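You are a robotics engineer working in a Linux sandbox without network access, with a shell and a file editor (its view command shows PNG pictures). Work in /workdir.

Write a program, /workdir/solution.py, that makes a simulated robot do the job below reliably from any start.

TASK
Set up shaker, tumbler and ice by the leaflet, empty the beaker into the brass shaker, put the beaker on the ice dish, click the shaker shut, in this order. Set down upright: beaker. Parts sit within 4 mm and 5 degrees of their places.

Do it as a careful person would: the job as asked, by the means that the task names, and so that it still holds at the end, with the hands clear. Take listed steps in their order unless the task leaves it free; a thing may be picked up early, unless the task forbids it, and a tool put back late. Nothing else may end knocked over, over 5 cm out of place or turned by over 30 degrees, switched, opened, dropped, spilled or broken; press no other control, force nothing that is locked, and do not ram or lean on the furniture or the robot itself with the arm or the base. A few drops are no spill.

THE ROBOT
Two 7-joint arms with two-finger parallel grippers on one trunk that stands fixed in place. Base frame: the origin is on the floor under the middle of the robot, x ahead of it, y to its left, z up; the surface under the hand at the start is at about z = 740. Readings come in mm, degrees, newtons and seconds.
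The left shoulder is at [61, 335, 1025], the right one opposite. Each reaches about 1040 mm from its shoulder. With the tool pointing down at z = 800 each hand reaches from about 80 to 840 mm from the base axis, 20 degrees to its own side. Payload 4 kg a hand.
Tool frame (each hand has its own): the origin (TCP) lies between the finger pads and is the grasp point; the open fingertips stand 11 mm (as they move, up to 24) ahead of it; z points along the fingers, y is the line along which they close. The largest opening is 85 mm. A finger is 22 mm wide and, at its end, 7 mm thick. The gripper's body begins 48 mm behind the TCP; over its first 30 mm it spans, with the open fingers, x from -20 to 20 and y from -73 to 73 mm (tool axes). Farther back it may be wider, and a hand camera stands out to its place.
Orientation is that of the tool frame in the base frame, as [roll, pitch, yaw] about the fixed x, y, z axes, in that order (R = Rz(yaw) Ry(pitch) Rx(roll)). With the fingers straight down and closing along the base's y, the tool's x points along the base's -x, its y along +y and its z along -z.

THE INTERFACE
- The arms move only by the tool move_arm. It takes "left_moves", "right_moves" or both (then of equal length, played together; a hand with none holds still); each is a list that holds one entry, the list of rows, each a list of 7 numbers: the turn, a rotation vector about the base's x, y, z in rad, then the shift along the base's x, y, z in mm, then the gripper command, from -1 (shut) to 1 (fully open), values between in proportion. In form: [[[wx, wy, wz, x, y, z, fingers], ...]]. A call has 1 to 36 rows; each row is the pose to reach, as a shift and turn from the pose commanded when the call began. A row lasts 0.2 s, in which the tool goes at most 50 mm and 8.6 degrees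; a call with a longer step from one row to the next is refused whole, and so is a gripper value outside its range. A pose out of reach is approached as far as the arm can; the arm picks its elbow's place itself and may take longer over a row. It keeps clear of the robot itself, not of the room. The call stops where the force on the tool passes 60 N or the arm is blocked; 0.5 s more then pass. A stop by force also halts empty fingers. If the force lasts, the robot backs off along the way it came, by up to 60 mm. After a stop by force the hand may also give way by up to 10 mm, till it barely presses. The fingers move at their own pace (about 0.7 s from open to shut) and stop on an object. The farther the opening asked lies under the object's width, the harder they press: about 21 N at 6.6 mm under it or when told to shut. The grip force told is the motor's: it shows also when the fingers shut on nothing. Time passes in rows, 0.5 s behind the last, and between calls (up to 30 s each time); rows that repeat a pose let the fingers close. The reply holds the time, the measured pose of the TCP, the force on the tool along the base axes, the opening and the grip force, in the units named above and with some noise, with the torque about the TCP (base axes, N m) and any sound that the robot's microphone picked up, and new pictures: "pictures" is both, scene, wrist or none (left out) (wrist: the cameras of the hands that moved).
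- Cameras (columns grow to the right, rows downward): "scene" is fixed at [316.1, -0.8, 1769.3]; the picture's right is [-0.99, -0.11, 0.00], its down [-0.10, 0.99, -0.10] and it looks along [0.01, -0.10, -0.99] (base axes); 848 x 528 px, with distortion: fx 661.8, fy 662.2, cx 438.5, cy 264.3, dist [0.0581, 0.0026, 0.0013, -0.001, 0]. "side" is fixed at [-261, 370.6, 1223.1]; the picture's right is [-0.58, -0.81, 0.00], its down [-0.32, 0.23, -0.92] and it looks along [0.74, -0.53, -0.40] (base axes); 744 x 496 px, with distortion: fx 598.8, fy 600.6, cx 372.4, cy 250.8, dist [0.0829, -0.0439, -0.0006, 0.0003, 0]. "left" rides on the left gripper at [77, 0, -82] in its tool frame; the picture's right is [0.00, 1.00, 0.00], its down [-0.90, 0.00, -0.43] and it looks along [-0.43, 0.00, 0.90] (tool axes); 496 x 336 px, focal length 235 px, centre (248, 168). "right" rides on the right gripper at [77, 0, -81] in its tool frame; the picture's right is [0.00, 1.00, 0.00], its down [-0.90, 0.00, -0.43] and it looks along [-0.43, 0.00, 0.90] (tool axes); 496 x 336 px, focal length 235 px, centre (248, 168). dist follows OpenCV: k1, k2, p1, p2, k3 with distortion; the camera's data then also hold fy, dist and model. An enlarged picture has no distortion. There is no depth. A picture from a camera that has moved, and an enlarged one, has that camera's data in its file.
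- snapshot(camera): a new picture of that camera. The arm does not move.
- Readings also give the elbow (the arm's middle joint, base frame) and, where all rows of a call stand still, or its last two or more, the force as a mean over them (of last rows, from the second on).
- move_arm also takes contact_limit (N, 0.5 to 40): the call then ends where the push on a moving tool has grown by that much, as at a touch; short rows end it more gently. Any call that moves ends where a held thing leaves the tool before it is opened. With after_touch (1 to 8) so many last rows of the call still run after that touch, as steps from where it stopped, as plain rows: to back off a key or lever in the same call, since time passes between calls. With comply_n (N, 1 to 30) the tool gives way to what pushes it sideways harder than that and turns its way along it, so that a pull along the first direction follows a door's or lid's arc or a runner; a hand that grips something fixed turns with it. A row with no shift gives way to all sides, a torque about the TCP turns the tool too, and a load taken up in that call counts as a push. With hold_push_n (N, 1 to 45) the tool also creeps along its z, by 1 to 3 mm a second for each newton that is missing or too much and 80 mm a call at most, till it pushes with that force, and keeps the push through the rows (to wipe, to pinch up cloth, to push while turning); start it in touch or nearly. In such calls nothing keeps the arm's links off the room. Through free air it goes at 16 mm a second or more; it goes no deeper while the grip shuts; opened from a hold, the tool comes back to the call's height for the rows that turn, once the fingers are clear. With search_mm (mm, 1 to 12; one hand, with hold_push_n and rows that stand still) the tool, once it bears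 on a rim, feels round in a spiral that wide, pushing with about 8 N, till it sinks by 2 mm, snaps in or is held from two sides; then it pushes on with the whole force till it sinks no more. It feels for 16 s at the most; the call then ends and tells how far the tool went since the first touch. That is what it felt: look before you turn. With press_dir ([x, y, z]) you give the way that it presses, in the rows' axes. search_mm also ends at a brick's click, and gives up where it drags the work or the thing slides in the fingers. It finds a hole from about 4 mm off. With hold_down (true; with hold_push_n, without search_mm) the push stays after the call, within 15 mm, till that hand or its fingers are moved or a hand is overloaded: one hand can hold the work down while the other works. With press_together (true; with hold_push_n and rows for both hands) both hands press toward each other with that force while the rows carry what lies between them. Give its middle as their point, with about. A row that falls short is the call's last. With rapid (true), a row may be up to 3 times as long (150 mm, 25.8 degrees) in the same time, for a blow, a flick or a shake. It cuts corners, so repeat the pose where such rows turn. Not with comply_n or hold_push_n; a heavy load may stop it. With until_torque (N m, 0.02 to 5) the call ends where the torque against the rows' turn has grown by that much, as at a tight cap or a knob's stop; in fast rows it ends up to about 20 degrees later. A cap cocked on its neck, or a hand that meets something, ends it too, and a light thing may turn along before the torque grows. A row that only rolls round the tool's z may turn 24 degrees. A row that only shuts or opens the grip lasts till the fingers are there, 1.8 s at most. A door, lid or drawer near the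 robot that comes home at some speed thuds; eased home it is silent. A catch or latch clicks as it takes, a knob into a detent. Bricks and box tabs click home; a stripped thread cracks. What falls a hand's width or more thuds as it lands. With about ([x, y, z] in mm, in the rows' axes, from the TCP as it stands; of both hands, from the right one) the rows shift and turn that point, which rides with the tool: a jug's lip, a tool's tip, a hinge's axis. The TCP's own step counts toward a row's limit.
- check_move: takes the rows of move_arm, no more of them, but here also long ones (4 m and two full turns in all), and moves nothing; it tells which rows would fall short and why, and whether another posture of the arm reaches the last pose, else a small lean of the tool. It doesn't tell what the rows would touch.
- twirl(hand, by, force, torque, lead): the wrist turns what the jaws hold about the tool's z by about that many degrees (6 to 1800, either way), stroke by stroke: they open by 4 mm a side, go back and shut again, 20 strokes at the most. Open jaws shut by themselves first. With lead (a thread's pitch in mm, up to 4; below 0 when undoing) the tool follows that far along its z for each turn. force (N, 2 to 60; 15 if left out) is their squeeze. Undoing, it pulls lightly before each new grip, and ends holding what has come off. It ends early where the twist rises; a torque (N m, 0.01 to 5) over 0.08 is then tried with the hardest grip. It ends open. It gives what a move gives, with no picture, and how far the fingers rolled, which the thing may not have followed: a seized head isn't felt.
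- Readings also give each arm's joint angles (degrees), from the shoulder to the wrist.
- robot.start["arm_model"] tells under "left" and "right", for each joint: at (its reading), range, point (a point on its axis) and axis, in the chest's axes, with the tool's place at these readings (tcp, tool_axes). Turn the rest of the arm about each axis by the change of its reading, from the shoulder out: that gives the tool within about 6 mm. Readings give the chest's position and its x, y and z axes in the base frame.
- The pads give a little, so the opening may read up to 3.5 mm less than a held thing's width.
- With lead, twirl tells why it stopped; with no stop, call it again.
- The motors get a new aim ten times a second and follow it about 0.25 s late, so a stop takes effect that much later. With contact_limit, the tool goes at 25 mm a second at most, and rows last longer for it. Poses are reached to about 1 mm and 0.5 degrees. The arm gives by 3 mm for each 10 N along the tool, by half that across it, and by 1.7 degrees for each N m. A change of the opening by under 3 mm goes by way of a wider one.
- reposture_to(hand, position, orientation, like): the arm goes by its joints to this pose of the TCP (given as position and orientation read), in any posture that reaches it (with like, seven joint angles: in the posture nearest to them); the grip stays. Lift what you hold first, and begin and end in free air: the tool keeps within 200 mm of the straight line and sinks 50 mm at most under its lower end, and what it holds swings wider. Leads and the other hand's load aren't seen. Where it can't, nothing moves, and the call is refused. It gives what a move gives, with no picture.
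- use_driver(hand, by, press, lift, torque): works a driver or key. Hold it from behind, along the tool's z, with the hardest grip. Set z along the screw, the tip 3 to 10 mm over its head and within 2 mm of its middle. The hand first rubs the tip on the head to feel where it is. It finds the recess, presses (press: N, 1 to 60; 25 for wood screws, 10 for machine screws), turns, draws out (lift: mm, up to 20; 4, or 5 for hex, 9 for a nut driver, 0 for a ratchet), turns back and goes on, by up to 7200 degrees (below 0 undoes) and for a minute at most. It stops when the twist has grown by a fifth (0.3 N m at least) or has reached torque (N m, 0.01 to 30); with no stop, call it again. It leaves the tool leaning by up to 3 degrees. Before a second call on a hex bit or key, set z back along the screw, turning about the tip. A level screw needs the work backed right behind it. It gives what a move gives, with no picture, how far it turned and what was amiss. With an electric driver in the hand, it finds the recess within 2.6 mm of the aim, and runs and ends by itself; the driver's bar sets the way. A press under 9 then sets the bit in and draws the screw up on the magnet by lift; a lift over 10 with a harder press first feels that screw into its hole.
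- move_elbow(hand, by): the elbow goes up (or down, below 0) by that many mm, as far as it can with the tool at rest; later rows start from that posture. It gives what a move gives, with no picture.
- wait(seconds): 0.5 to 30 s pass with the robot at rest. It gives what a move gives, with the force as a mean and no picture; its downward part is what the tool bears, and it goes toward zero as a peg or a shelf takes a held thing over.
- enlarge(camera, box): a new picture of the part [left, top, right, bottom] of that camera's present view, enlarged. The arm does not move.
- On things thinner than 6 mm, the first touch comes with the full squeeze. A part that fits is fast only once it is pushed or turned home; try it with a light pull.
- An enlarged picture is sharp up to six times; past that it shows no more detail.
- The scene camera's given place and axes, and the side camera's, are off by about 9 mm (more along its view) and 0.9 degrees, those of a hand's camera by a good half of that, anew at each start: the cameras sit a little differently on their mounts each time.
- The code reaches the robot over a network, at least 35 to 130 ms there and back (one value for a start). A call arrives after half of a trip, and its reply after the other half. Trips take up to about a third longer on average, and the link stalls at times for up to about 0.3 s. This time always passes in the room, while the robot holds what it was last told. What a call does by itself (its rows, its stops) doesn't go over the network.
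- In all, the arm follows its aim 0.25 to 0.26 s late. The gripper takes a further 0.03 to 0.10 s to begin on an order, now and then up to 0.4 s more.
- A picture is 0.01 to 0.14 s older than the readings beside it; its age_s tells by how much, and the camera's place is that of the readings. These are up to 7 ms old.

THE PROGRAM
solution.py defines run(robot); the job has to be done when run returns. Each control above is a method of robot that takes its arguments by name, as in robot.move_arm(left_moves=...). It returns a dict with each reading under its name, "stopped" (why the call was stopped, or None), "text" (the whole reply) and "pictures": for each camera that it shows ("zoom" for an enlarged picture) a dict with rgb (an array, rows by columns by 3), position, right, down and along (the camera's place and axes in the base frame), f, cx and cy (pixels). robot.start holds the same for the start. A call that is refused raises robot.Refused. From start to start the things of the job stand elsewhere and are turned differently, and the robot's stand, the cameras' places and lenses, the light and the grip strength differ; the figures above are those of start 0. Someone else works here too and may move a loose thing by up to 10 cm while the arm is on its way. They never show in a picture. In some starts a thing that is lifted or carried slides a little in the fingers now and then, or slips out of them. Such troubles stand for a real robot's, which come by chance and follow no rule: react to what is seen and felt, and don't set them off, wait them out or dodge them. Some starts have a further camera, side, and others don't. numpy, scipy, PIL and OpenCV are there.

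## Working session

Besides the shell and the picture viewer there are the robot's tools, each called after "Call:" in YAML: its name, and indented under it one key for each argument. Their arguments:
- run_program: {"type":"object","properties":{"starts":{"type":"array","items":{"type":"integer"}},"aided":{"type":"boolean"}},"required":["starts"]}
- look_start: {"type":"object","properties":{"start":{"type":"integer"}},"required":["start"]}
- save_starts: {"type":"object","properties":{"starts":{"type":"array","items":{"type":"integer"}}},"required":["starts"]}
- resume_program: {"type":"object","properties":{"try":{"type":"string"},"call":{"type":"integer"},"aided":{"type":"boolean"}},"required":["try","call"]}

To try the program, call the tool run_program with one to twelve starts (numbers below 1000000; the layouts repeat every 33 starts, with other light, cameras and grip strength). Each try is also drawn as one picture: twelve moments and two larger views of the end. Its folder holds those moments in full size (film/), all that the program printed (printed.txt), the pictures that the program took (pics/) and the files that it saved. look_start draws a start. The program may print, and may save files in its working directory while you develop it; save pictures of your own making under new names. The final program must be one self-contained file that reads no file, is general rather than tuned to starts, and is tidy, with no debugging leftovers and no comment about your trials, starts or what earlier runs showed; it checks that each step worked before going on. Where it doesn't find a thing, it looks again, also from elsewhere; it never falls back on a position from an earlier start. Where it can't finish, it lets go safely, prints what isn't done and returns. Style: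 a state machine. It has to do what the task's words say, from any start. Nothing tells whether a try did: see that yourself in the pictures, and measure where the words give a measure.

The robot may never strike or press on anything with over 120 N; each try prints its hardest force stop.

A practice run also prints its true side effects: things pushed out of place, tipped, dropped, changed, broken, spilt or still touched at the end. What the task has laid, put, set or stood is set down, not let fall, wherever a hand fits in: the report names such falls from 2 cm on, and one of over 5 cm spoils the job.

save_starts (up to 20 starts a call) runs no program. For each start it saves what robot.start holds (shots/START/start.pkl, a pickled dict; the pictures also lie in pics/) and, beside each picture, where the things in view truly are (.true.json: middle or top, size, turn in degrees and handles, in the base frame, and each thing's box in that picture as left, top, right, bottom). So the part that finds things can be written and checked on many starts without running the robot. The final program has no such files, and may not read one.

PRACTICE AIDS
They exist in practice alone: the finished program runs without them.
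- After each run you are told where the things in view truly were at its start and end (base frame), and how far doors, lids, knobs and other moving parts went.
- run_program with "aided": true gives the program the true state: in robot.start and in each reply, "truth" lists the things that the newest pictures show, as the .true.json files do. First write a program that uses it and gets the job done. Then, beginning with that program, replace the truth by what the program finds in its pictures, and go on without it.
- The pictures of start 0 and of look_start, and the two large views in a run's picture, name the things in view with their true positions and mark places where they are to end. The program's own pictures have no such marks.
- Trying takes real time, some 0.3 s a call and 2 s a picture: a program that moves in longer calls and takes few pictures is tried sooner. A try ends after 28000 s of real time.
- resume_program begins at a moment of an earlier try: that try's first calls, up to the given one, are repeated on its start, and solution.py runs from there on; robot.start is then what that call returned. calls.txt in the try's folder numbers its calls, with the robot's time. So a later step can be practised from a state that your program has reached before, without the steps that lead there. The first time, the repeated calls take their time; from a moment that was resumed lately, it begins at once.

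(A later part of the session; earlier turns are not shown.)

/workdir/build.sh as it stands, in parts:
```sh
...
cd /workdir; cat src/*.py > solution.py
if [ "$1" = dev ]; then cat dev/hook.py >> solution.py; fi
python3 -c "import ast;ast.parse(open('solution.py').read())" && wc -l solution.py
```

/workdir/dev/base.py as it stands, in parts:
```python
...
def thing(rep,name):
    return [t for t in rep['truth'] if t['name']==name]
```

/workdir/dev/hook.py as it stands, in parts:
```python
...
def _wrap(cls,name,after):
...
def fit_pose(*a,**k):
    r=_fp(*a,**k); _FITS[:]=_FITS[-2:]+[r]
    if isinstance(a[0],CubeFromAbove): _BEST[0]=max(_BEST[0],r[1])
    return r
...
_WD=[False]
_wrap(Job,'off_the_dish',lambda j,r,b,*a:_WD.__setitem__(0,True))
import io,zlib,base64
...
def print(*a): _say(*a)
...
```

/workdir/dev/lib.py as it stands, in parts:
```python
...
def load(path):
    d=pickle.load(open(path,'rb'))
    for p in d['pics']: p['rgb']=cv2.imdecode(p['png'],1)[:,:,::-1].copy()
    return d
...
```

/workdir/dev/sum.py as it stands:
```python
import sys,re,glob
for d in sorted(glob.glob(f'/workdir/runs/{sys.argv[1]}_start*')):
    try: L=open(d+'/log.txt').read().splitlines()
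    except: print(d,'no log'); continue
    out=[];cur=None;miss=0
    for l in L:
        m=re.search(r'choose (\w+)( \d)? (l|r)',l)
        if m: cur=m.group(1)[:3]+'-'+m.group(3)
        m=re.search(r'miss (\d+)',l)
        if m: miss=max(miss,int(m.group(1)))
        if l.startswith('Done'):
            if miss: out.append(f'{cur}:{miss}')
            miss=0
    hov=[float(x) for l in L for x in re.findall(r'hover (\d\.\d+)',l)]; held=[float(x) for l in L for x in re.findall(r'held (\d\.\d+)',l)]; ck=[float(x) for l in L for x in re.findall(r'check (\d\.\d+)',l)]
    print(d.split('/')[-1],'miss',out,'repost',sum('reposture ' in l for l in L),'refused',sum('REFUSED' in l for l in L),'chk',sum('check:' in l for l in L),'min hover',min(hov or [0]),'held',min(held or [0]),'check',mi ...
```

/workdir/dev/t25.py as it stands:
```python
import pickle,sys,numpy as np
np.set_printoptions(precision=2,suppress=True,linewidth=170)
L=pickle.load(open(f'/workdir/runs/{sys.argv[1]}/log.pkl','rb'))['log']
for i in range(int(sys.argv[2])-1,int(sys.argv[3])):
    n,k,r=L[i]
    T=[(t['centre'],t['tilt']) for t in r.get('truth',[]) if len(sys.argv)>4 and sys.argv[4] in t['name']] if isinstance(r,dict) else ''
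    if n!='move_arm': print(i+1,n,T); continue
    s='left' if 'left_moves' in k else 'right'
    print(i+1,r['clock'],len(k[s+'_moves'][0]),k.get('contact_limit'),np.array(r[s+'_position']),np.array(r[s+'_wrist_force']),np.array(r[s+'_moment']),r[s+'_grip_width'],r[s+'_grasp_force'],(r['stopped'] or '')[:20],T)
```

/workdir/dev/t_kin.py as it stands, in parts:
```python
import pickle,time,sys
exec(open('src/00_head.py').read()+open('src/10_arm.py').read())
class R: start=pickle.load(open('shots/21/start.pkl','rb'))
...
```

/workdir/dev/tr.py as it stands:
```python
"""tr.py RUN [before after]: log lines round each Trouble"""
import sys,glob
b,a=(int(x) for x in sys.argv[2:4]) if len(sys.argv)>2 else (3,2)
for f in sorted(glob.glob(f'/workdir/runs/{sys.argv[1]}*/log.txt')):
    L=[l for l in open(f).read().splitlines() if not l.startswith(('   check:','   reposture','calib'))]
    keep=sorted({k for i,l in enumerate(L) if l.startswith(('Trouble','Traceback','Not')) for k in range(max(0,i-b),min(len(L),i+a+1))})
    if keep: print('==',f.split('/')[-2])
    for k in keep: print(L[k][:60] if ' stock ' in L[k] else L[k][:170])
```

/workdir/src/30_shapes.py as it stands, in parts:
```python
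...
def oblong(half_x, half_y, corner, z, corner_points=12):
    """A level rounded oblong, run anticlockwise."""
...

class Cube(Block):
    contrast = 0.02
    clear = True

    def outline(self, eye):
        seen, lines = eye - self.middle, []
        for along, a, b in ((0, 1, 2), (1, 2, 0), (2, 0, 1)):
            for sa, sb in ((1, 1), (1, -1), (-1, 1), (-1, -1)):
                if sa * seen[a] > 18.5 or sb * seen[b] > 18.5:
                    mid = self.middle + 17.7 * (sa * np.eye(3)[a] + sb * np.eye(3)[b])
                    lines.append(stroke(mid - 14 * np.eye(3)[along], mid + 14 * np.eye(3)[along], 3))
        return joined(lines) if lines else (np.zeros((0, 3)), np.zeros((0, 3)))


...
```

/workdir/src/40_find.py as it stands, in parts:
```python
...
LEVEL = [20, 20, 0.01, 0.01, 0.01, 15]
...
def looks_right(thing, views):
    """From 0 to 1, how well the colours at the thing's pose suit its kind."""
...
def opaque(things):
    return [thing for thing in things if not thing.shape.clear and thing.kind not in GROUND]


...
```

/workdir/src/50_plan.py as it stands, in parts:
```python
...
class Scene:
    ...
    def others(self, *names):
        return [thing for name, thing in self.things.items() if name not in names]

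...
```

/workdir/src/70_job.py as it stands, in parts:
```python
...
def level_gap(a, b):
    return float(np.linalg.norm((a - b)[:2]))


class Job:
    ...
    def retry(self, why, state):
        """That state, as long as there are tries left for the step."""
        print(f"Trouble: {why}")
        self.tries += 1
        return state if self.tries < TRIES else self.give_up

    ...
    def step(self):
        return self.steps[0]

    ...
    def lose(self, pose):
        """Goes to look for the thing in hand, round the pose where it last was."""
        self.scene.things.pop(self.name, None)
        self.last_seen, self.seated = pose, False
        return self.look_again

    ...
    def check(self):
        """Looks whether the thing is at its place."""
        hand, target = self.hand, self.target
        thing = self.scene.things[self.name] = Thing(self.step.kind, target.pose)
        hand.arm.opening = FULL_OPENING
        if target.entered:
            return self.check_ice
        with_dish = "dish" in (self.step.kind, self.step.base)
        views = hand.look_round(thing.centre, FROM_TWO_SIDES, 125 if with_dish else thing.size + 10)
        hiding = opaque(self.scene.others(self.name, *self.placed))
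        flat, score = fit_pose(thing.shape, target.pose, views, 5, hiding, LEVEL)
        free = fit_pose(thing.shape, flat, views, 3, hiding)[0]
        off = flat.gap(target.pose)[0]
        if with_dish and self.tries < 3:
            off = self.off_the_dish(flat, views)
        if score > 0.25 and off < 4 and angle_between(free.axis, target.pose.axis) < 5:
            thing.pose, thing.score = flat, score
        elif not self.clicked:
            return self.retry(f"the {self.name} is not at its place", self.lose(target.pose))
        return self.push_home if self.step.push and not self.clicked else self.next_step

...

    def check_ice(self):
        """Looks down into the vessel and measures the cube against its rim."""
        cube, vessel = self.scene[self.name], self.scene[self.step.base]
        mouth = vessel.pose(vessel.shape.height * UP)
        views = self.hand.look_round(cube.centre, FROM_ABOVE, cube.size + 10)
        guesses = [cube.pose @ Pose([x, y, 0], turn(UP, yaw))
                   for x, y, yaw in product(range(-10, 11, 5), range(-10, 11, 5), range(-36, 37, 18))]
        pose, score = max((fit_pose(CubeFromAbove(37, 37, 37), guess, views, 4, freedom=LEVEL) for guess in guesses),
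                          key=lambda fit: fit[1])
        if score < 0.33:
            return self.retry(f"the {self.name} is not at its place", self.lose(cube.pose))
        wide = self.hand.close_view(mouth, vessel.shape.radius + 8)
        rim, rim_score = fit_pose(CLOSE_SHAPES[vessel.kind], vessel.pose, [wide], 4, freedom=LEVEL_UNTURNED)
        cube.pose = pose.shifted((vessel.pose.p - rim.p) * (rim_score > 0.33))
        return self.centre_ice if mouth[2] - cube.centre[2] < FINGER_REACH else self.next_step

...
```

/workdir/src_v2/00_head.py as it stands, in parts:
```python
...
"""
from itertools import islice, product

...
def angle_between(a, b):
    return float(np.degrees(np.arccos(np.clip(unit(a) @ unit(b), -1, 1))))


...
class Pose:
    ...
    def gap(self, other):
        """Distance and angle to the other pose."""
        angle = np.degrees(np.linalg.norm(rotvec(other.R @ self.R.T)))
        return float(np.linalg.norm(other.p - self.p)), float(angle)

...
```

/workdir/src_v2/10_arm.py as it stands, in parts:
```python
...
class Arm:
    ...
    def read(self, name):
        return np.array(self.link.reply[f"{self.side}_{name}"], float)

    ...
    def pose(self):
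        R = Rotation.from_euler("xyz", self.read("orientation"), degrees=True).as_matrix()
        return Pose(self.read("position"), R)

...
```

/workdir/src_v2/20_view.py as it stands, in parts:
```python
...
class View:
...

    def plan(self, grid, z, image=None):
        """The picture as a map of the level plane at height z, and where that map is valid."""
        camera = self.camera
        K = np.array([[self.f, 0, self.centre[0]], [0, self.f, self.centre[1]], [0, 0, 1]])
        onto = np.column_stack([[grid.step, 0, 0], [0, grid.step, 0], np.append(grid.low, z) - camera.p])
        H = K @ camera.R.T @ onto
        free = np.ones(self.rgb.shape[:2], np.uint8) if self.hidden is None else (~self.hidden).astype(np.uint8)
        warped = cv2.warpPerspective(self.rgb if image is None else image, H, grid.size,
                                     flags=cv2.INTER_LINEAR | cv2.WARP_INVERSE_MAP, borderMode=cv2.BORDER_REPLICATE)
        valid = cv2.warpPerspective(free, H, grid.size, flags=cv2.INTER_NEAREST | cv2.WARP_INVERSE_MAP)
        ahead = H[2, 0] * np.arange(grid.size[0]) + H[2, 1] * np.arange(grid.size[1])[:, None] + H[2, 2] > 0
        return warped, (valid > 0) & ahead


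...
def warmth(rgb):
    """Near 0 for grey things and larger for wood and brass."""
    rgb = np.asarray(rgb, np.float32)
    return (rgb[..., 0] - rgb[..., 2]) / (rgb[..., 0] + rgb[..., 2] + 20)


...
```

```bash
cd /workdir && grep -h " down .*miss [1-9]" runs/02[0-7]*/log.txt runs/018*/log.txt | cut -c1-90 | head -40; python3 dev/t25.py 028_start99 112 126 | cut -c1-230; python3 - <<'E'
import pickle
L=pickle.load(open('/workdir/runs/028_start99/log.pkl','rb'))['log']
for i in (114,115,116):
    n,k,r=L[i-1]; print(i,r['stopped'],[ [round(x,3) for x in row] for row in k['right_moves'][0]])
E
```

```text
  #112 down [ 0.6 -0.7 20.4] head 105 miss 1 [-0.7  0.  -2.8]
  #115 down [-0.5  1.7  1.6] head 105 miss 1 [ 0.4 -0.7 -1.2]
  #144 down [-0.9  1.3 25.3] head -60 miss 1 [ 0.7  0.  -1.6]
  #147 down [ 0.3 -2.1  2.4] head -60 miss 1 [ 0.6  0.7 -1.9]
  #116 down [ 0.2 -0.3 20.1] head 240 miss 1 [-0.1  0.2 -2.5]
  #121 down [-0.8 -0.2 20.3] head 240 miss 2 [ 0.7  0.2 -2.8]
  #124 down [1.3 0.7 2.2] head 240 miss 2 [ 0.1 -0.1 -0.2]
  #340 down [-1.9 -0.1 26.9] head 1 miss 1 [-1.2 -0.9 -0.4]
  #345 down [ 1.5  0.8 24.8] head 1 miss 2 [-0.2  0.5 -0.8]
  #350 down [-2.3  0.1 22.6] head 0 miss 3 [-0.3 -0.3 -1.2]
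  #353 down [ 1.4 -0.4  2.7] head 1 miss 3 [-0.1  1.   0.9]
  #175 down [ 0.1 -0.4 31.6] head 135 miss 1 [ 0.5  0.5 -2.1]
  #179 down [-0.9  0.2 32.4] head 135 miss 2 [ 0.1  0.7 -2.1]
  #183 down [ 0.4 -1.1 32.3] head 135 miss 3 [ 0.8 -0.7 -1.9]
  #187 down [-2.1 -0.8 31.3] head 135 miss 4 [ 0.3  0.3 -3.1]
  #191 down [ 2.   1.7 31.6] head 135 miss 5 [-0.4  0.6 -2.6]
  #195 down [ 0.9 -1.  32.1] head 134 miss 6 [-0.5 -0.8 -1.8]
  #199 down [-1.3  2.  31.4] head 135 miss 7 [ 0.2  0.1 -1.7]
  #203 down [-0.7  0.1 30.9] head 135 miss 8 [-0.1  0.  -2.3]
  #207 down [ 2.2 -2.2 30.4] head 135 miss 9 [ 0.2  0.8 -2.2]
  #211 down [ 4.  -6.2 15.3] head 135 miss 10 [-0.1 -0.4 -2.3]
  #214 down [2.7 2.7 4.5] head 135 miss 10 [0.7 0.1 0.1]
  #279 down [-2.4  0.3 20.4] head -60 miss 1 [ 1.3  1.  -2. ]
  #284 down [ 1.  -1.1 21.6] head -60 miss 2 [ 0.1  0.1 -2.6]
  #289 down [ 0.3  0.8 22.4] head -60 miss 3 [ 0.6  0.  -1.6]
  #294 down [ 1.6 -0.3 22. ] head -60 miss 4 [ 0.5  0.1 -1.6]
  #299 down [-1.7  0.6 21.3] head -60 miss 5 [ 0.5 -0.2 -1. ]
  #304 down [ 0.9  2.5 20.5] head -60 miss 6 [-0.5 -0.3 -1.5]
  #309 down [-0.8 -2.  21.5] head -60 miss 7 [ 0.1  0.5 -1.7]
  #314 down [ 2.5 -1.  21.8] head -60 miss 8 [-0.1 -0.5 -1.2]
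  #319 down [-3.1  1.2 21.5] head -60 miss 9 [-0.1  0.7 -1.4]
  #324 down [ 3.1  1.2 20.5] head -60 miss 10 [ 0.1  0.5 -2.1]
  #329 down [-1.3 -2.  22.7] head -60 miss 11 [ 0.  -0.5 -1.5]
  #334 down [ 0.6  2.4 20.5] head -60 miss 12 [-1.1  0.  -1.7]
  #337 down [ 0.1 -2.4  9.8] head -60 miss 13 [-0.5  0.1 -0.4]
  #379 down [ 0.1 -1.9 24.5] head -60 miss 1 [-0.5  0.  -0.8]
  #384 down [ 2.4 -1.  24.8] head -60 miss 2 [ 0.1 -0.3 -1.5]
  #387 down [-0.6  2.2  2.8] head -60 miss 2 [0.2 0.  0. ]
  #129 down [-0.1  1.3 20.8] head 45 miss 1 [-0.9 -1.  -0.9]
  #134 down [ 1.   0.6 21.4] head 45 miss 2 [-0.9  0.2 -1.4]
112 enlarge []
113 enlarge []
114 159.6 6 2.5 [369.6 -72.3 846.3] [-0.4  0.4 -2.5] [ 0.01 -0.01  0.  ] 76.4 27.0  []
115 161.0 4 2.5 [370.  -73.1 836.6] [-0.3 -0.1 -2.2] [-0.02  0.01  0.02] 76.4 26.7  []
116 163.4 20 2.5 [370.1 -72.4 829.5] [ 0.2  0.2 -2.2] [-0.03  0.03  0.  ] 76.4 26.5 stopped in row 9 (ri []
117 164.6 3 None [370.4 -72.7 841.3] [ 0.6  0.4 -2.3] [-0.01 -0.01  0.  ] 76.4 26.5  []
118 enlarge []
119 166.2 2 2.5 [369.6 -71.1 846.5] [-0.6 -0.8 -1.7] [0.02 0.02 0.01] 76.4 26.6  []
120 167.6 4 2.5 [368.2 -71.4 837.4] [-0.2  0.  -2.4] [-0.02  0.02  0.03] 76.4 26.5  []
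121 169.8 21 2.5 [368.3 -71.8 830.6] [ 0.9  0.  -1.8] [-0.03  0.01  0.02] 76.4 26.6 stopped in row 8 (ri []
122 171.0 3 None [368.7 -71.3 843. ] [-0.1  0.  -2.6] [-0.05  0.01  0.01] 76.4 26.4  []
123 enlarge []
124 172.4 1 2.5 [371.3 -73.2 845.6] [-0.7  0.6 -3. ] [-0.03 -0.01 -0.01] 76.4 26.5  []
125 173.7 3 2.5 [370.2 -73.5 837.2] [ 0.2  0.7 -3.4] [ 0.02 -0.03  0.01] 76.4 26.9  []
126 177.2 21 2.5 [370.2 -73.7 823.2] [ 0.2  0.2 -0.4] [-0.06  0.02  0.  ] 76.4 25.7 stopped in row 15 (r []
114 None [[-0.0, 0.0, 0.002, 0.069, 0.035, -4.331, -1.0], [-0.0, 0.0, 0.004, 0.138, 0.069, -8.662, -1.0], [-0.0, 0.0, 0.006, 0.207, 0.104, -12.994, -1.0], [-0.0, 0.0, 0.008, 0.276, 0.138, -17.325, -1.0], [-0.0, 0.001, 0.01, 0.345, 0.173, -21.656, -1.0], [-0.0, 0.001, 0.012, 0.414, 0.208, -25.987, -1.0]]
115 None [[-0.0, 0.0, -0.002, 0.078, -0.098, -2.322, -1.0], [-0.0, 0.0, -0.004, 0.157, -0.196, -4.644, -1.0], [-0.0, 0.0, -0.005, 0.235, -0.294, -6.965, -1.0], [-0.0, 0.001, -0.007, 0.314, -0.392, -9.287, -1.0]]
116 stopped in row 9 (right hand): the force on the tool changed by as much as was asked; the commanded pose now lies on the row's line, as far along as the tool got [[-0.0, 0.0, 0.0, -0.004, 0.02, -1.179, -1.0], [-0.0, 0.0, 0.0, -0.009, 0.041, -2.359, -1.0], [-0.0, 0.0, 0.0, -0.013, 0.061, -3.538, -1.0], [-0.0, 0.0, 0.0, -0.017, 0.082, -4.717, -1.0], [-0.0, 0.0, 0.0, -0.022, 0.102, -5.897, -1.0], [-0.0, 0.0, 0.001, -0.026, 0.122, -7.076, -1.0], [-0.0, 0.0, 0.001, -0.03, 0.143, -8.255, -1.0], [-0.0, 0.0, 0.001, -0.034, 0.163, -9.435, -1.0], [-0.0, 0.0, 0.001, -0.039, 0.183, -10.614, -1.0], [-0.0, 0.0, 0.001, -0.043, 0.204, -11.794, -1.0], [-0.0, 0.0, 0.001, -0.047, 0.224, -12.973, -1.0], [-0.0, 0.0, 0.001, -0.052, 0.245, -14.152, -1.0], [-0.0, 0.0, 0.001, -0.056, 0.265, -15.332, -1.0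], [-0.0, 0.0, 0.001, -0.06, 0.285, -16.511, -1.0], [-0.0, 0.0, 0.001, -0.065, 0.306, -17.69, -1.0], [-0.0, 0.001, 0.001, -0.069, 0.326, -18.87, -1.0], [-0.0, 0.001, 0.001, -0.073, 0.347, -20.049, -1.0], [-0.0, 0.001, 0.002, -0.078, 0.367, -21.228, -1.0], [-0.0, 0.001, 0.002, -0.082, 0.387, -22.408, -1.0], [-0.0, 0.001, 0.002, -0.086, 0.408, -23.587, -1.0]]
```

```bash
cd /workdir && python3 - <<'E'
def sub(f,a,b):
    s=open(f).read(); assert s.count(a)==1,(f,a,s.count(a)); open(f,'w').write(s.replace(a,b))
sub('src/00_head.py',"from itertools import","from copy import copy\nfrom itertools import")
sub('src/20_view.py','''    def plan(self, grid, z, image=None):''','''    def warmth_only(self):
        """A copy that shows just how warm each pixel is, so that shadows and gleams make no edges."""
        view = copy(self)
        view.rgb, view._slopes = np.dstack([60 * np.exp(np.clip(warmth(self.rgb), 0.03, 0.25) / 0.25)] * 3), None
        return view

    def plan(self, grid, z, image=None):''')
sub('src/30_shapes.py','''class Cube(Block):''','''class DishByWarmth(Dish):
    """Where its steel ends and the wood begins."""

    contrast = 0.1

    def outline(self, eye):
        return oblong(95.5, 39.5, 14.5, 7.2)


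class Cube(Block):''')
F='src/70_job.py'
s=open(F).read()
a=s.index("        off = flat.gap(target.pose)[0]\n"); b=s.index("    def check_ice(self):")
s=s[:a]+'''        there = score > 0.25 and flat.gap(target.pose)[0] < 4 and angle_between(free.axis, target.pose.axis) < 5
        if there:
            thing.pose, thing.score = flat, score
        if there and with_dish and self.tries < 3:
            there = self.measure_dish(views) and level_gap(thing.pose.p, self.scene["dish"].pose.p) < 3.2
        if not there and not self.clicked:
            return self.retry(f"the {self.name} is not at its place", self.lose(target.pose))
        return self.push_home if self.step.push and not self.clicked else self.next_step

    def measure_dish(self, views):
        """Gives whether the views show the dish about where it was; if not, it has to be found anew."""
        dish, bare = self.scene["dish"], [view.warmth_only() for view in views]
        dish.pose, score = fit_pose(DishByWarmth(190, 78, 9), dish.pose, bare, 5, opaque(self.scene.others()), LEVEL)
        if score * looks_right(dish, views) < 0.2:
            del self.scene.things["dish"]
        return "dish" in self.scene.things

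'''+s[b:]
open(F,'w').write(s)
sub('dev/hook.py',"_wrap(Job,'off_the_dish'","_wrap(Job,'measure_dish'")
E
sed -n '/def check(self)/,/def check_ice/p' src/70_job.py; ./build.sh dev
```

```text
    def check(self):
        """Looks whether the thing is at its place."""
        hand, target = self.hand, self.target
        thing = self.scene.things[self.name] = Thing(self.step.kind, target.pose)
        hand.arm.opening = FULL_OPENING
        if target.entered:
            return self.check_ice
        with_dish = "dish" in (self.step.kind, self.step.base)
        views = hand.look_round(thing.centre, FROM_TWO_SIDES, 125 if with_dish else thing.size + 10)
        hiding = opaque(self.scene.others(self.name, *self.placed))
        flat, score = fit_pose(thing.shape, target.pose, views, 5, hiding, LEVEL)
        free = fit_pose(thing.shape, flat, views, 3, hiding)[0]
        there = score > 0.25 and flat.gap(target.pose)[0] < 4 and angle_between(free.axis, target.pose.axis) < 5
        if there:
            thing.pose, thing.score = flat, score
        if there and with_dish and self.tries < 3:
            there = self.measure_dish(views) and level_gap(thing.pose.p, self.scene["dish"].pose.p) < 3.2
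        if not there and not self.clicked:
            return self.retry(f"the {self.name} is not at its place", self.lose(target.pose))
        return self.push_home if self.step.push and not self.clicked else self.next_step

    def measure_dish(self, views):
        """Gives whether the views show the dish about where it was; if not, it has to be found anew."""
        dish, bare = self.scene["dish"], [view.warmth_only() for view in views]
        dish.pose, score = fit_pose(DishByWarmth(190, 78, 9), dish.pose, bare, 5, opaque(self.scene.others()), LEVEL)
        if score * looks_right(dish, views) < 0.2:
            del self.scene.things["dish"]
        return "dish" in self.scene.things

    def check_ice(self):
2230 solution.py
```

Call:
run_program:
  starts: [131,108,113,114,117,118,119,120]
  aided: true

```text
start 131: the simulator could not run this start; take another

start 108: the simulator could not run this start; take another

start 113: the simulator could not run this start; take another

start 114: the simulator could not run this start; take another

start 117: the simulator could not run this start; take another

start 118: the simulator could not run this start; take another

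start 119: the simulator could not run this start; take another

start 120: the simulator could not run this start; take another
```

```bash
cd /workdir; df -h /workdir /tmp | cat; free -m; du -sh runs data shots 2>/dev/null; python3 -c "import solution; print('import ok')"; ls runs | tail -4; ps aux --sort=-rss | head -5 | cut -c1-160
```

```text
Filesystem      Size  Used Avail Use% Mounted on
/dev/vda        252G  4.0G   78G   5% /
/dev/vda        252G  4.0G   78G   5% /
               total        used        free      shared  buff/cache   available
Mem:            3991         354        3554          13         313        3636
Swap:              0           0           0
2.0G	runs
432M	data
161M	shots
import ok
029_start118
029_start119
029_start120
029_start131
USER       PID %CPU %MEM    VSZ   RSS TTY      STAT START   TIME COMMAND
root         1  0.5  0.3  69580 14588 ?        S<Ll 16:43   1:48 /process_api --firecracker-init --addr 0.0.0.0:2024 --max-ws-buffer-size 32768 --block-local-co
agent     6588  0.0  0.1   7112  4216 ?        R    22:05   0:00 ps aux --sort=-rss
agent      599  0.0  0.0   5968  3440 ?        Ss   16:44   0:01 bash /dev/fd/3
```

```bash
cd /workdir && ls -la runs/029_start131 runs/029_start120; cat runs/029_start131/printed.txt runs/029_start131/calls.txt 2>/dev/null | head
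```

```text
runs/029_start120:
total 124
drwxr-xr-x  4 agent agent   4096 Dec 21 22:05 .
drwxr-xr-x 79 agent agent   4096 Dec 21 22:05 ..
drwxr-xr-x  2 agent agent   4096 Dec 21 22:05 .link
drwxr-xr-x  2 agent agent   4096 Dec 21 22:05 pics
-rw-r--r--  1 agent agent      0 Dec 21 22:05 printed.txt
-rw-r--r--  1 agent agent 110432 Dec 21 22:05 solution.py

runs/029_start131:
total 124
drwxr-xr-x  4 agent agent   4096 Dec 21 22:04 .
drwxr-xr-x 79 agent agent   4096 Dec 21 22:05 ..
drwxr-xr-x  2 agent agent   4096 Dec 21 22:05 .link
drwxr-xr-x  2 agent agent   4096 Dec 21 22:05 pics
-rw-r--r--  1 agent agent      0 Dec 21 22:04 printed.txt
-rw-r--r--  1 agent agent 110432 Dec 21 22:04 solution.py
```

Call:
run_program:
  starts: [131]
  aided: true

```text
start 131: the program ran to its end; ended at 454 s after 326 calls; force stops 0; side effects: none; picture: runs/030_start131/film.png
truly, at the start (base frame, mm): brass shaker middle [723.0, 69.0, 777.0], turned 89.0 degrees; low tumbler middle [648.0, -182.0, 781.0], turned -135.0 degrees; big ice cube middle [455.0, 170.0, 772.0], turned -3.0 degrees; big ice cube middle [455.0, 108.0, 772.0], turned 4.0 degrees; big ice cube middle [455.0, 46.0, 772.0], turned -1.0 degrees; beaker middle [615.0, 245.0, 796.0], turned 65.0 degrees; ice dish middle [455.0, 108.0, 754.0], turned -90.0 degrees; strainer insert middle [395.0, -173.0, 760.0], turned -13.0 degrees; domed shaker lid middle [604.0, -337.0, 779.0], turned -80.0 degrees; shaker cap middle [435.0, -393.0, 762.0], turned 24.0 degrees; slate stand middle [518.0, -120.0, 760.0], turned -90.0 degrees; shaker board middle [518.0, -120.0, 745.0], turned -90.0 degrees
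truly, at the end (base frame, mm): brass shaker middle [520.0, -71.0, 817.0], turned 145.0 degrees; low tumbler middle [518.0, -173.0, 794.0], turned -156.0 degrees; big ice cube middle [518.0, -171.0, 784.0], turned -1.0 degrees; big ice cube middle [520.0, -71.0, 817.0], turned 1.0 degrees; big ice cube middle [522.0, -70.0, 780.0], turned 0.0 degrees; beaker middle [458.0, 109.0, 810.0], turned 29.0 degrees; ice dish middle [455.0, 108.0, 754.0], turned -90.0 degrees; strainer insert middle [520.0, -70.0, 882.0], turned -15.0 degrees; domed shaker lid middle [520.0, -71.0, 896.0], turned -80.0 degrees; shaker cap middle [520.0, -71.0, 919.0], turned 24.0 degrees
The job is done. real 430 mem 355
```

Call:
run_program:
  starts: [108,113,114,117,118,119,120]
  aided: true

```text
start 108: the program ran to its end; ended at 527 s after 390 calls; force stops 0; side effects: none; picture: runs/031_start108/film.png
truly, at the start (base frame, mm): brass shaker middle [463.0, 92.0, 809.0], turned 2.0 degrees; low tumbler middle [493.0, -240.0, 786.0], turned 171.0 degrees; big ice cube middle [355.0, 220.0, 772.0], turned -3.0 degrees; big ice cube middle [355.0, 158.0, 772.0], turned 4.0 degrees; big ice cube middle [355.0, 96.0, 772.0], turned -1.0 degrees; beaker middle [506.0, 235.0, 806.0], turned -52.0 degrees; ice dish middle [355.0, 158.0, 754.0], turned -90.0 degrees; strainer insert middle [371.0, -267.0, 763.0], turned -127.0 degrees; domed shaker lid middle [281.0, -141.0, 775.0], turned -81.0 degrees; shaker cap middle [388.0, -447.0, 752.0], turned 100.0 degrees; slate stand middle [418.0, -70.0, 760.0], turned -90.0 degrees; shaker board middle [418.0, -70.0, 745.0], turned -90.0 degrees
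truly, at the end (base frame, mm): brass shaker middle [419.0, -22.0, 817.0], turned 2.0 degrees; low tumbler middle [417.0, -123.0, 794.0], turned 171.0 degrees; big ice cube middle [416.0, -123.0, 784.0], turned 0.0 degrees; big ice cube middle [419.0, -23.0, 817.0], turned 0.0 degrees; big ice cube middle [421.0, -22.0, 780.0], turned 0.0 degrees; beaker middle [355.0, 157.0, 810.0], turned -83.0 degrees; ice dish middle [355.0, 158.0, 754.0], turned -90.0 degrees; strainer insert middle [419.0, -22.0, 882.0], turned -127.0 degrees; domed shaker lid middle [419.0, -22.0, 896.0], turned -81.0 degrees; shaker cap middle [419.0, -22.0, 919.0], turned 102.0 degrees
The job is done. real 600 mem 360

start 113: the program ran to its end; ended at 485 s after 348 calls; force stops 0; side effects: none; picture: runs/031_start113/film.png
truly, at the start (base frame, mm): brass shaker middle [600.0, 79.0, 804.0], turned -105.0 degrees; low tumbler middle [624.0, -134.0, 776.0], turned -147.0 degrees; big ice cube middle [404.0, 274.0, 768.0], turned 0.0 degrees; big ice cube middle [406.0, 224.0, 772.0], turned 6.0 degrees; big ice cube middle [405.0, 146.0, 768.0], turned -1.0 degrees; beaker middle [614.0, 257.0, 796.0], turned 45.0 degrees; ice dish middle [431.0, 214.0, 754.0], turned -173.0 degrees; strainer insert middle [523.0, -387.0, 754.0], turned 140.0 degrees; domed shaker lid middle [379.0, -307.0, 779.0], turned 41.0 degrees; shaker cap middle [546.0, -261.0, 762.0], turned 131.0 degrees; slate stand middle [468.0, -20.0, 760.0], turned -90.0 degrees; shaker board middle [468.0, -20.0, 745.0], turned -90.0 degrees
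truly, at the end (base frame, mm): brass shaker middle [467.0, 29.0, 817.0], turned 177.0 degrees; low tumbler middle [467.0, -73.0, 794.0], turned -163.0 degrees; big ice cube middle [466.0, 29.0, 817.0], turned 0.0 degrees; big ice cube middle [466.0, 29.0, 780.0], turned 0.0 degrees; big ice cube middle [467.0, -74.0, 784.0], turned 4.0 degrees; beaker middle [431.0, 214.0, 810.0], turned 10.0 degrees; ice dish middle [431.0, 214.0, 754.0], turned -173.0 degrees; strainer insert middle [466.0, 29.0, 882.0], turned 139.0 degrees; domed shaker lid middle [467.0, 29.0, 896.0], turned 41.0 degrees; shaker cap middle [467.0, 29.0, 919.0], turned 131.0 degrees
The job is done. real 584 mem 354

start 114: the program ran to its end; ended at 487 s after 343 calls; force stops 0; side effects: none; picture: runs/031_start114/film.png
truly, at the start (base frame, mm): brass shaker middle [592.0, 140.0, 809.0], turned -89.0 degrees; low tumbler middle [655.0, -142.0, 776.0], turned 178.0 degrees; big ice cube middle [455.0, 220.0, 772.0], turned -3.0 degrees; big ice cube middle [455.0, 158.0, 772.0], turned 4.0 degrees; big ice cube middle [455.0, 96.0, 772.0], turned -1.0 degrees; beaker middle [568.0, 320.0, 796.0], turned 114.0 degrees; ice dish middle [455.0, 158.0, 754.0], turned -90.0 degrees; strainer insert middle [415.0, -384.0, 763.0], turned -40.0 degrees; domed shaker lid middle [654.0, -15.0, 775.0], turned 54.0 degrees; shaker cap middle [674.0, -254.0, 752.0], turned 110.0 degrees; slate stand middle [518.0, -70.0, 760.0], turned -90.0 degrees; shaker board middle [518.0, -70.0, 745.0], turned -90.0 degrees
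truly, at the end (base frame, mm): brass shaker middle [517.0, -20.0, 817.0], turned -31.0 degrees; low tumbler middle [517.0, -122.0, 794.0], turned 179.0 degrees; big ice cube middle [517.0, -20.0, 817.0], turned 0.0 degrees; big ice cube middle [518.0, -123.0, 784.0], turned 0.0 degrees; big ice cube middle [516.0, -21.0, 780.0], turned -1.0 degrees; beaker middle [455.0, 159.0, 810.0], turned 100.0 degrees; ice dish middle [455.0, 158.0, 754.0], turned -90.0 degrees; strainer insert middle [517.0, -20.0, 882.0], turned -31.0 degrees; domed shaker lid middle [517.0, -20.0, 896.0], turned 53.0 degrees; shaker cap middle [517.0, -20.0, 919.0], turned 110.0 degrees
The job is done. real 579 mem 355

start 117: the program ran to its end; ended at 488 s after 340 calls; force stops 0; side effects: none; picture: runs/031_start117/film.png
truly, at the start (base frame, mm): brass shaker middle [561.0, 45.0, 803.0], turned 39.0 degrees; low tumbler middle [570.0, -235.0, 776.0], turned 22.0 degrees; big ice cube middle [355.0, 220.0, 772.0], turned -3.0 degrees; big ice cube middle [355.0, 158.0, 772.0], turned 4.0 degrees; big ice cube middle [355.0, 96.0, 772.0], turned -1.0 degrees; beaker middle [484.0, 236.0, 806.0], turned -179.0 degrees; ice dish middle [355.0, 158.0, 754.0], turned -90.0 degrees; strainer insert middle [478.0, -363.0, 763.0], turned 25.0 degrees; domed shaker lid middle [442.0, -235.0, 779.0], turned 89.0 degrees; shaker cap middle [269.0, -215.0, 752.0], turned -175.0 degrees
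truly, at the end (base frame, mm): brass shaker middle [418.0, -24.0, 817.0], turned 11.0 degrees; low tumbler middle [418.0, -123.0, 794.0], turned -39.0 degrees; big ice cube middle [417.0, -123.0, 784.0], turned 0.0 degrees; big ice cube middle [418.0, -22.0, 817.0], turned 0.0 degrees; big ice cube middle [420.0, -20.0, 780.0], turned 0.0 degrees; beaker middle [355.0, 158.0, 810.0], turned 150.0 degrees; ice dish middle [355.0, 158.0, 754.0], turned -90.0 degrees; strainer insert middle [418.0, -24.0, 882.0], turned 25.0 degrees; domed shaker lid middle [418.0, -24.0, 896.0], turned 89.0 degrees; shaker cap middle [418.0, -24.0, 919.0], turned -175.0 degrees
The job is done. real 539 mem 355

start 118: the program ran to its end; ended at 501 s after 342 calls; force stops 0; side effects: none; picture: runs/031_start118/film.png
truly, at the start (base frame, mm): brass shaker middle [603.0, 116.0, 804.0], turned 177.0 degrees; low tumbler middle [588.0, -127.0, 783.0], turned -19.0 degrees; big ice cube middle [405.0, 220.0, 772.0], turned -3.0 degrees; big ice cube middle [405.0, 158.0, 772.0], turned 4.0 degrees; big ice cube middle [405.0, 96.0, 772.0], turned -1.0 degrees; beaker middle [529.0, 255.0, 806.0], turned 26.0 degrees; ice dish middle [405.0, 158.0, 754.0], turned -90.0 degrees; strainer insert middle [561.0, -360.0, 763.0], turned 151.0 degrees; domed shaker lid middle [324.0, -220.0, 774.0], turned -128.0 degrees; shaker cap middle [391.0, -430.0, 752.0], turned -4.0 degrees; slate stand middle [468.0, -70.0, 760.0], turned -90.0 degrees
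truly, at the end (base frame, mm): brass shaker middle [467.0, -21.0, 817.0], turned 178.0 degrees; low tumbler middle [469.0, -125.0, 794.0], turned -29.0 degrees; big ice cube middle [469.0, -125.0, 784.0], turned 0.0 degrees; big ice cube middle [463.0, -16.0, 817.0], turned 0.0 degrees; big ice cube middle [466.0, -17.0, 780.0], turned 0.0 degrees; beaker middle [406.0, 157.0, 810.0], turned 22.0 degrees; ice dish middle [405.0, 158.0, 754.0], turned -90.0 degrees; strainer insert middle [467.0, -21.0, 882.0], turned 152.0 degrees; domed shaker lid middle [467.0, -21.0, 896.0], turned -128.0 degrees; shaker cap middle [467.0, -21.0, 919.0], turned -4.0 degrees
The job is done. real 572 mem 354

start 119: the program ran to its end; ended at 462 s after 339 calls; force stops 0; side effects: none; picture: runs/031_start119/film.png
truly, at the start (base frame, mm): brass shaker middle [565.0, 25.0, 809.0], turned -13.0 degrees; low tumbler middle [647.0, -269.0, 781.0], turned 103.0 degrees; big ice cube middle [455.0, 120.0, 772.0], turned -3.0 degrees; big ice cube middle [455.0, 58.0, 772.0], turned 4.0 degrees; big ice cube middle [455.0, -4.0, 772.0], turned -1.0 degrees; beaker middle [542.0, 202.0, 796.0], turned -5.0 degrees; ice dish middle [455.0, 58.0, 754.0], turned -90.0 degrees; strainer insert middle [556.0, -541.0, 753.0], turned 59.0 degrees; domed shaker lid middle [466.0, -350.0, 779.0], turned -90.0 degrees; shaker cap middle [398.0, -444.0, 758.0], turned 58.0 degrees; slate stand middle [518.0, -170.0, 760.0], turned -90.0 degrees; shaker board middle [518.0, -170.0, 745.0], turned -90.0 degrees
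truly, at the end (base frame, mm): brass shaker middle [520.0, -122.0, 817.0], turned -11.0 degrees; low tumbler middle [519.0, -225.0, 794.0], turned 89.0 degrees; big ice cube middle [519.0, -224.0, 784.0], turned 6.0 degrees; big ice cube middle [521.0, -123.0, 817.0], turned 1.0 degrees; big ice cube middle [522.0, -121.0, 780.0], turned 1.0 degrees; beaker middle [455.0, 57.0, 810.0], turned -19.0 degrees; ice dish middle [455.0, 58.0, 754.0], turned -90.0 degrees; strainer insert middle [520.0, -122.0, 882.0], turned 59.0 degrees; domed shaker lid middle [520.0, -122.0, 896.0], turned -90.0 degrees; shaker cap middle [520.0, -122.0, 919.0], turned 23.0 degrees
The job is done. real 529 mem 355

start 120: the program ran to its end; ended at 585 s after 429 calls; force stops 0; side effects: none; picture: runs/031_start120/film.png
truly, at the start (base frame, mm): brass shaker middle [608.0, 27.0, 804.0], turned -164.0 degrees; low tumbler middle [593.0, -162.0, 782.0], turned -23.0 degrees; big ice cube middle [405.0, 220.0, 772.0], turned -3.0 degrees; big ice cube middle [405.0, 158.0, 772.0], turned 4.0 degrees; big ice cube middle [405.0, 96.0, 772.0], turned -1.0 degrees; beaker middle [492.0, 226.0, 806.0], turned -11.0 degrees; ice dish middle [405.0, 158.0, 754.0], turned -90.0 degrees; strainer insert middle [554.0, -416.0, 760.0], turned 174.0 degrees; domed shaker lid middle [333.0, -199.0, 775.0], turned 138.0 degrees; shaker cap middle [354.0, -75.0, 759.0], turned -165.0 degrees; slate stand middle [468.0, -70.0, 760.0], turned -90.0 degrees; shaker board middle [468.0, -70.0, 745.0], turned -90.0 degrees
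truly, at the end (base frame, mm): brass shaker middle [469.0, -23.0, 817.0], turned -179.0 degrees; low tumbler middle [467.0, -122.0, 794.0], turned -51.0 degrees; big ice cube middle [466.0, -122.0, 784.0], turned 90.0 degrees; big ice cube middle [468.0, -23.0, 817.0], turned -1.0 degrees; big ice cube middle [468.0, -21.0, 780.0], turned 0.0 degrees; beaker middle [405.0, 158.0, 810.0], turned -26.0 degrees; ice dish middle [405.0, 158.0, 754.0], turned -90.0 degrees; strainer insert middle [469.0, -22.0, 882.0], turned 164.0 degrees; domed shaker lid middle [469.0, -23.0, 896.0], turned 138.0 degrees; shaker cap middle [469.0, -23.0, 919.0], turned -163.0 degrees
Trouble: the fingers do not hold the cap as they should
The job is done. real 629 mem 356
```

```bash
cd /workdir; python3 dev/sum.py 031; python3 dev/tr.py 031 3 2; for f in runs/03[01]*/log.txt; do echo $f $(grep -h "^     dish" $f | cut -c10-60) $(grep -B1 "^Done: the beaker" $f | head -1 | cut -c12-70); done
```

```text
031_start108 miss [] repost 7 refused 0 chk 2 min hover 0.5 held 0.56 check 0.56 stock 2
031_start113 miss [] repost 6 refused 0 chk 2 min hover 0.54 held 0.57 check 0.56 stock 1
031_start114 miss ['lid-r:1'] repost 7 refused 0 chk 2 min hover 0.55 held 0.58 check 0.55 stock 1
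031_start117 miss [] repost 8 refused 0 chk 2 min hover 0.44 held 0.6 check 0.57 stock 1
031_start118 miss [] repost 9 refused 0 chk 2 min hover 0.4 held 0.56 check 0.55 stock 1
031_start119 miss ['tum-r:1'] repost 5 refused 0 chk 2 min hover 0.55 held 0.62 check 0.54 stock 1
031_start120 miss [] repost 9 refused 0 chk 3 min hover 0.48 held 0.62 check 0.56 stock 3
== 031_start120
Done: the lid clicked on
[468s #324] choose cap right grip [ 0.  0. 32.] head 180 lean 21
  #327 hover 0.70 moved [0.6 0.7 0. ] err[0.6 1.  0.2] t21/21
Trouble: the fingers do not hold the cap as they should
[504s #352] stock stand 1.00 [467. -69. 760.] t0 | leaflet 0
[534s #402] stock stand 1.00 [467. -69. 760.] t0 | leaflet 0
runs/030_start131/log.txt 0.70 err[-0.5 0.3 0.5] t0/0 rel [-0.9 -0.8] 0.55 err[-0.7 0. 0.5] t0/0 rel [2.6 1.1] check 0.72 off [ 2.4 0.8 -0. ] err[-1.1 0.1 -0.3] t0/0
runs/031_start108/log.txt 0.65 err[ 0.5 -0.1 0.5] t0/0 rel [-0. -0.6] 0.58 err[0.3 0.7 0.5] t0/0 rel [ 0. -0.8] check 0.66 off [-0.1 0. -0. ] err[ 0.4 0.9 -0.3] t0/0
runs/031_start113/log.txt 0.58 err[-0.4 0.4 0.5] t0/0 rel [-0.6 -0.8] 0.51 err[-0.3 0.4 0.5] t0/0 rel [0.4 0.5] check 0.64 off [ 0.5 0.5 -0. ] err[ 0.1 0.9 -0.3] t0/0
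runs/031_start114/log.txt 0.63 err[-0.6 1.3 0.5] t0/0 rel [ 0.1 -0.2] 0.49 err[-0.8 1.3 0.5] t0/0 rel [0.6 0.3] check 0.63 off [0.4 0.3 0. ] err[-0.2 0.6 -0.3] t0/0 fre
runs/031_start117/log.txt 0.58 err[0.5 0.6 0.5] t0/0 rel [-1.2 -0.7] 0.50 err[0.6 0.7 0.5] t0/0 rel [-0.6 -0.3] check 0.65 off [-0.5 -0.2 -0. ] err[ 0. 0.4 -0.3] t0/0
runs/031_start118/log.txt 0.69 err[0.6 0.6 0.5] t0/0 rel [-3.1 -0.4] 0.50 err[0.5 0.7 0.5] t0/0 rel [ 0.6 -1.5] check 0.61 off [ 0.6 -1.4 -0. ] err[ 0.2 0.2 -0.4] t0/0
runs/031_start119/log.txt 0.71 err[ 0.4 -0.7 0.5] t0/0 rel [ 1.1 -0.4] 0.53 err[ 1.4 -0. 0.5] t0/0 rel [ 0.1 -1.8] check 0.70 off [ 1.1 -1.1 -0. ] err[ 1.5 -0.8 -0.3] t0/0
runs/031_start120/log.txt 0.65 err[-0.2 -0.5 0.5] t0/0 rel [-0.6 -0.7] 0.47 err[-0.3 -0.6 0.5] t0/0 rel [0.2 0. ] check 0.65 off [ 0. -0. -0.] err[-0.1 -0.5 -0.3] t0/0 fre
```

```bash
cd /workdir && ls && wc -l src/*.py && cat build.sh && ls tries 2>/dev/null | tail -20
```

```text
build.sh
data
dev
dump.py
m.py
mont.py
pics
runs
shots
solution.py
src
src_v1
src_v2
start0
v
   120 src/00_head.py
   189 src/10_arm.py
   243 src/20_view.py
   305 src/30_shapes.py
   275 src/40_find.py
   164 src/50_plan.py
   273 src/60_hand.py
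   539 src/70_job.py
  2108 total
#!/bin/sh
cd /workdir; cat src/*.py > solution.py
if [ "$1" = dev ]; then cat dev/hook.py >> solution.py; fi
python3 -c "import ast;ast.parse(open('solution.py').read())" && wc -l solution.py
```

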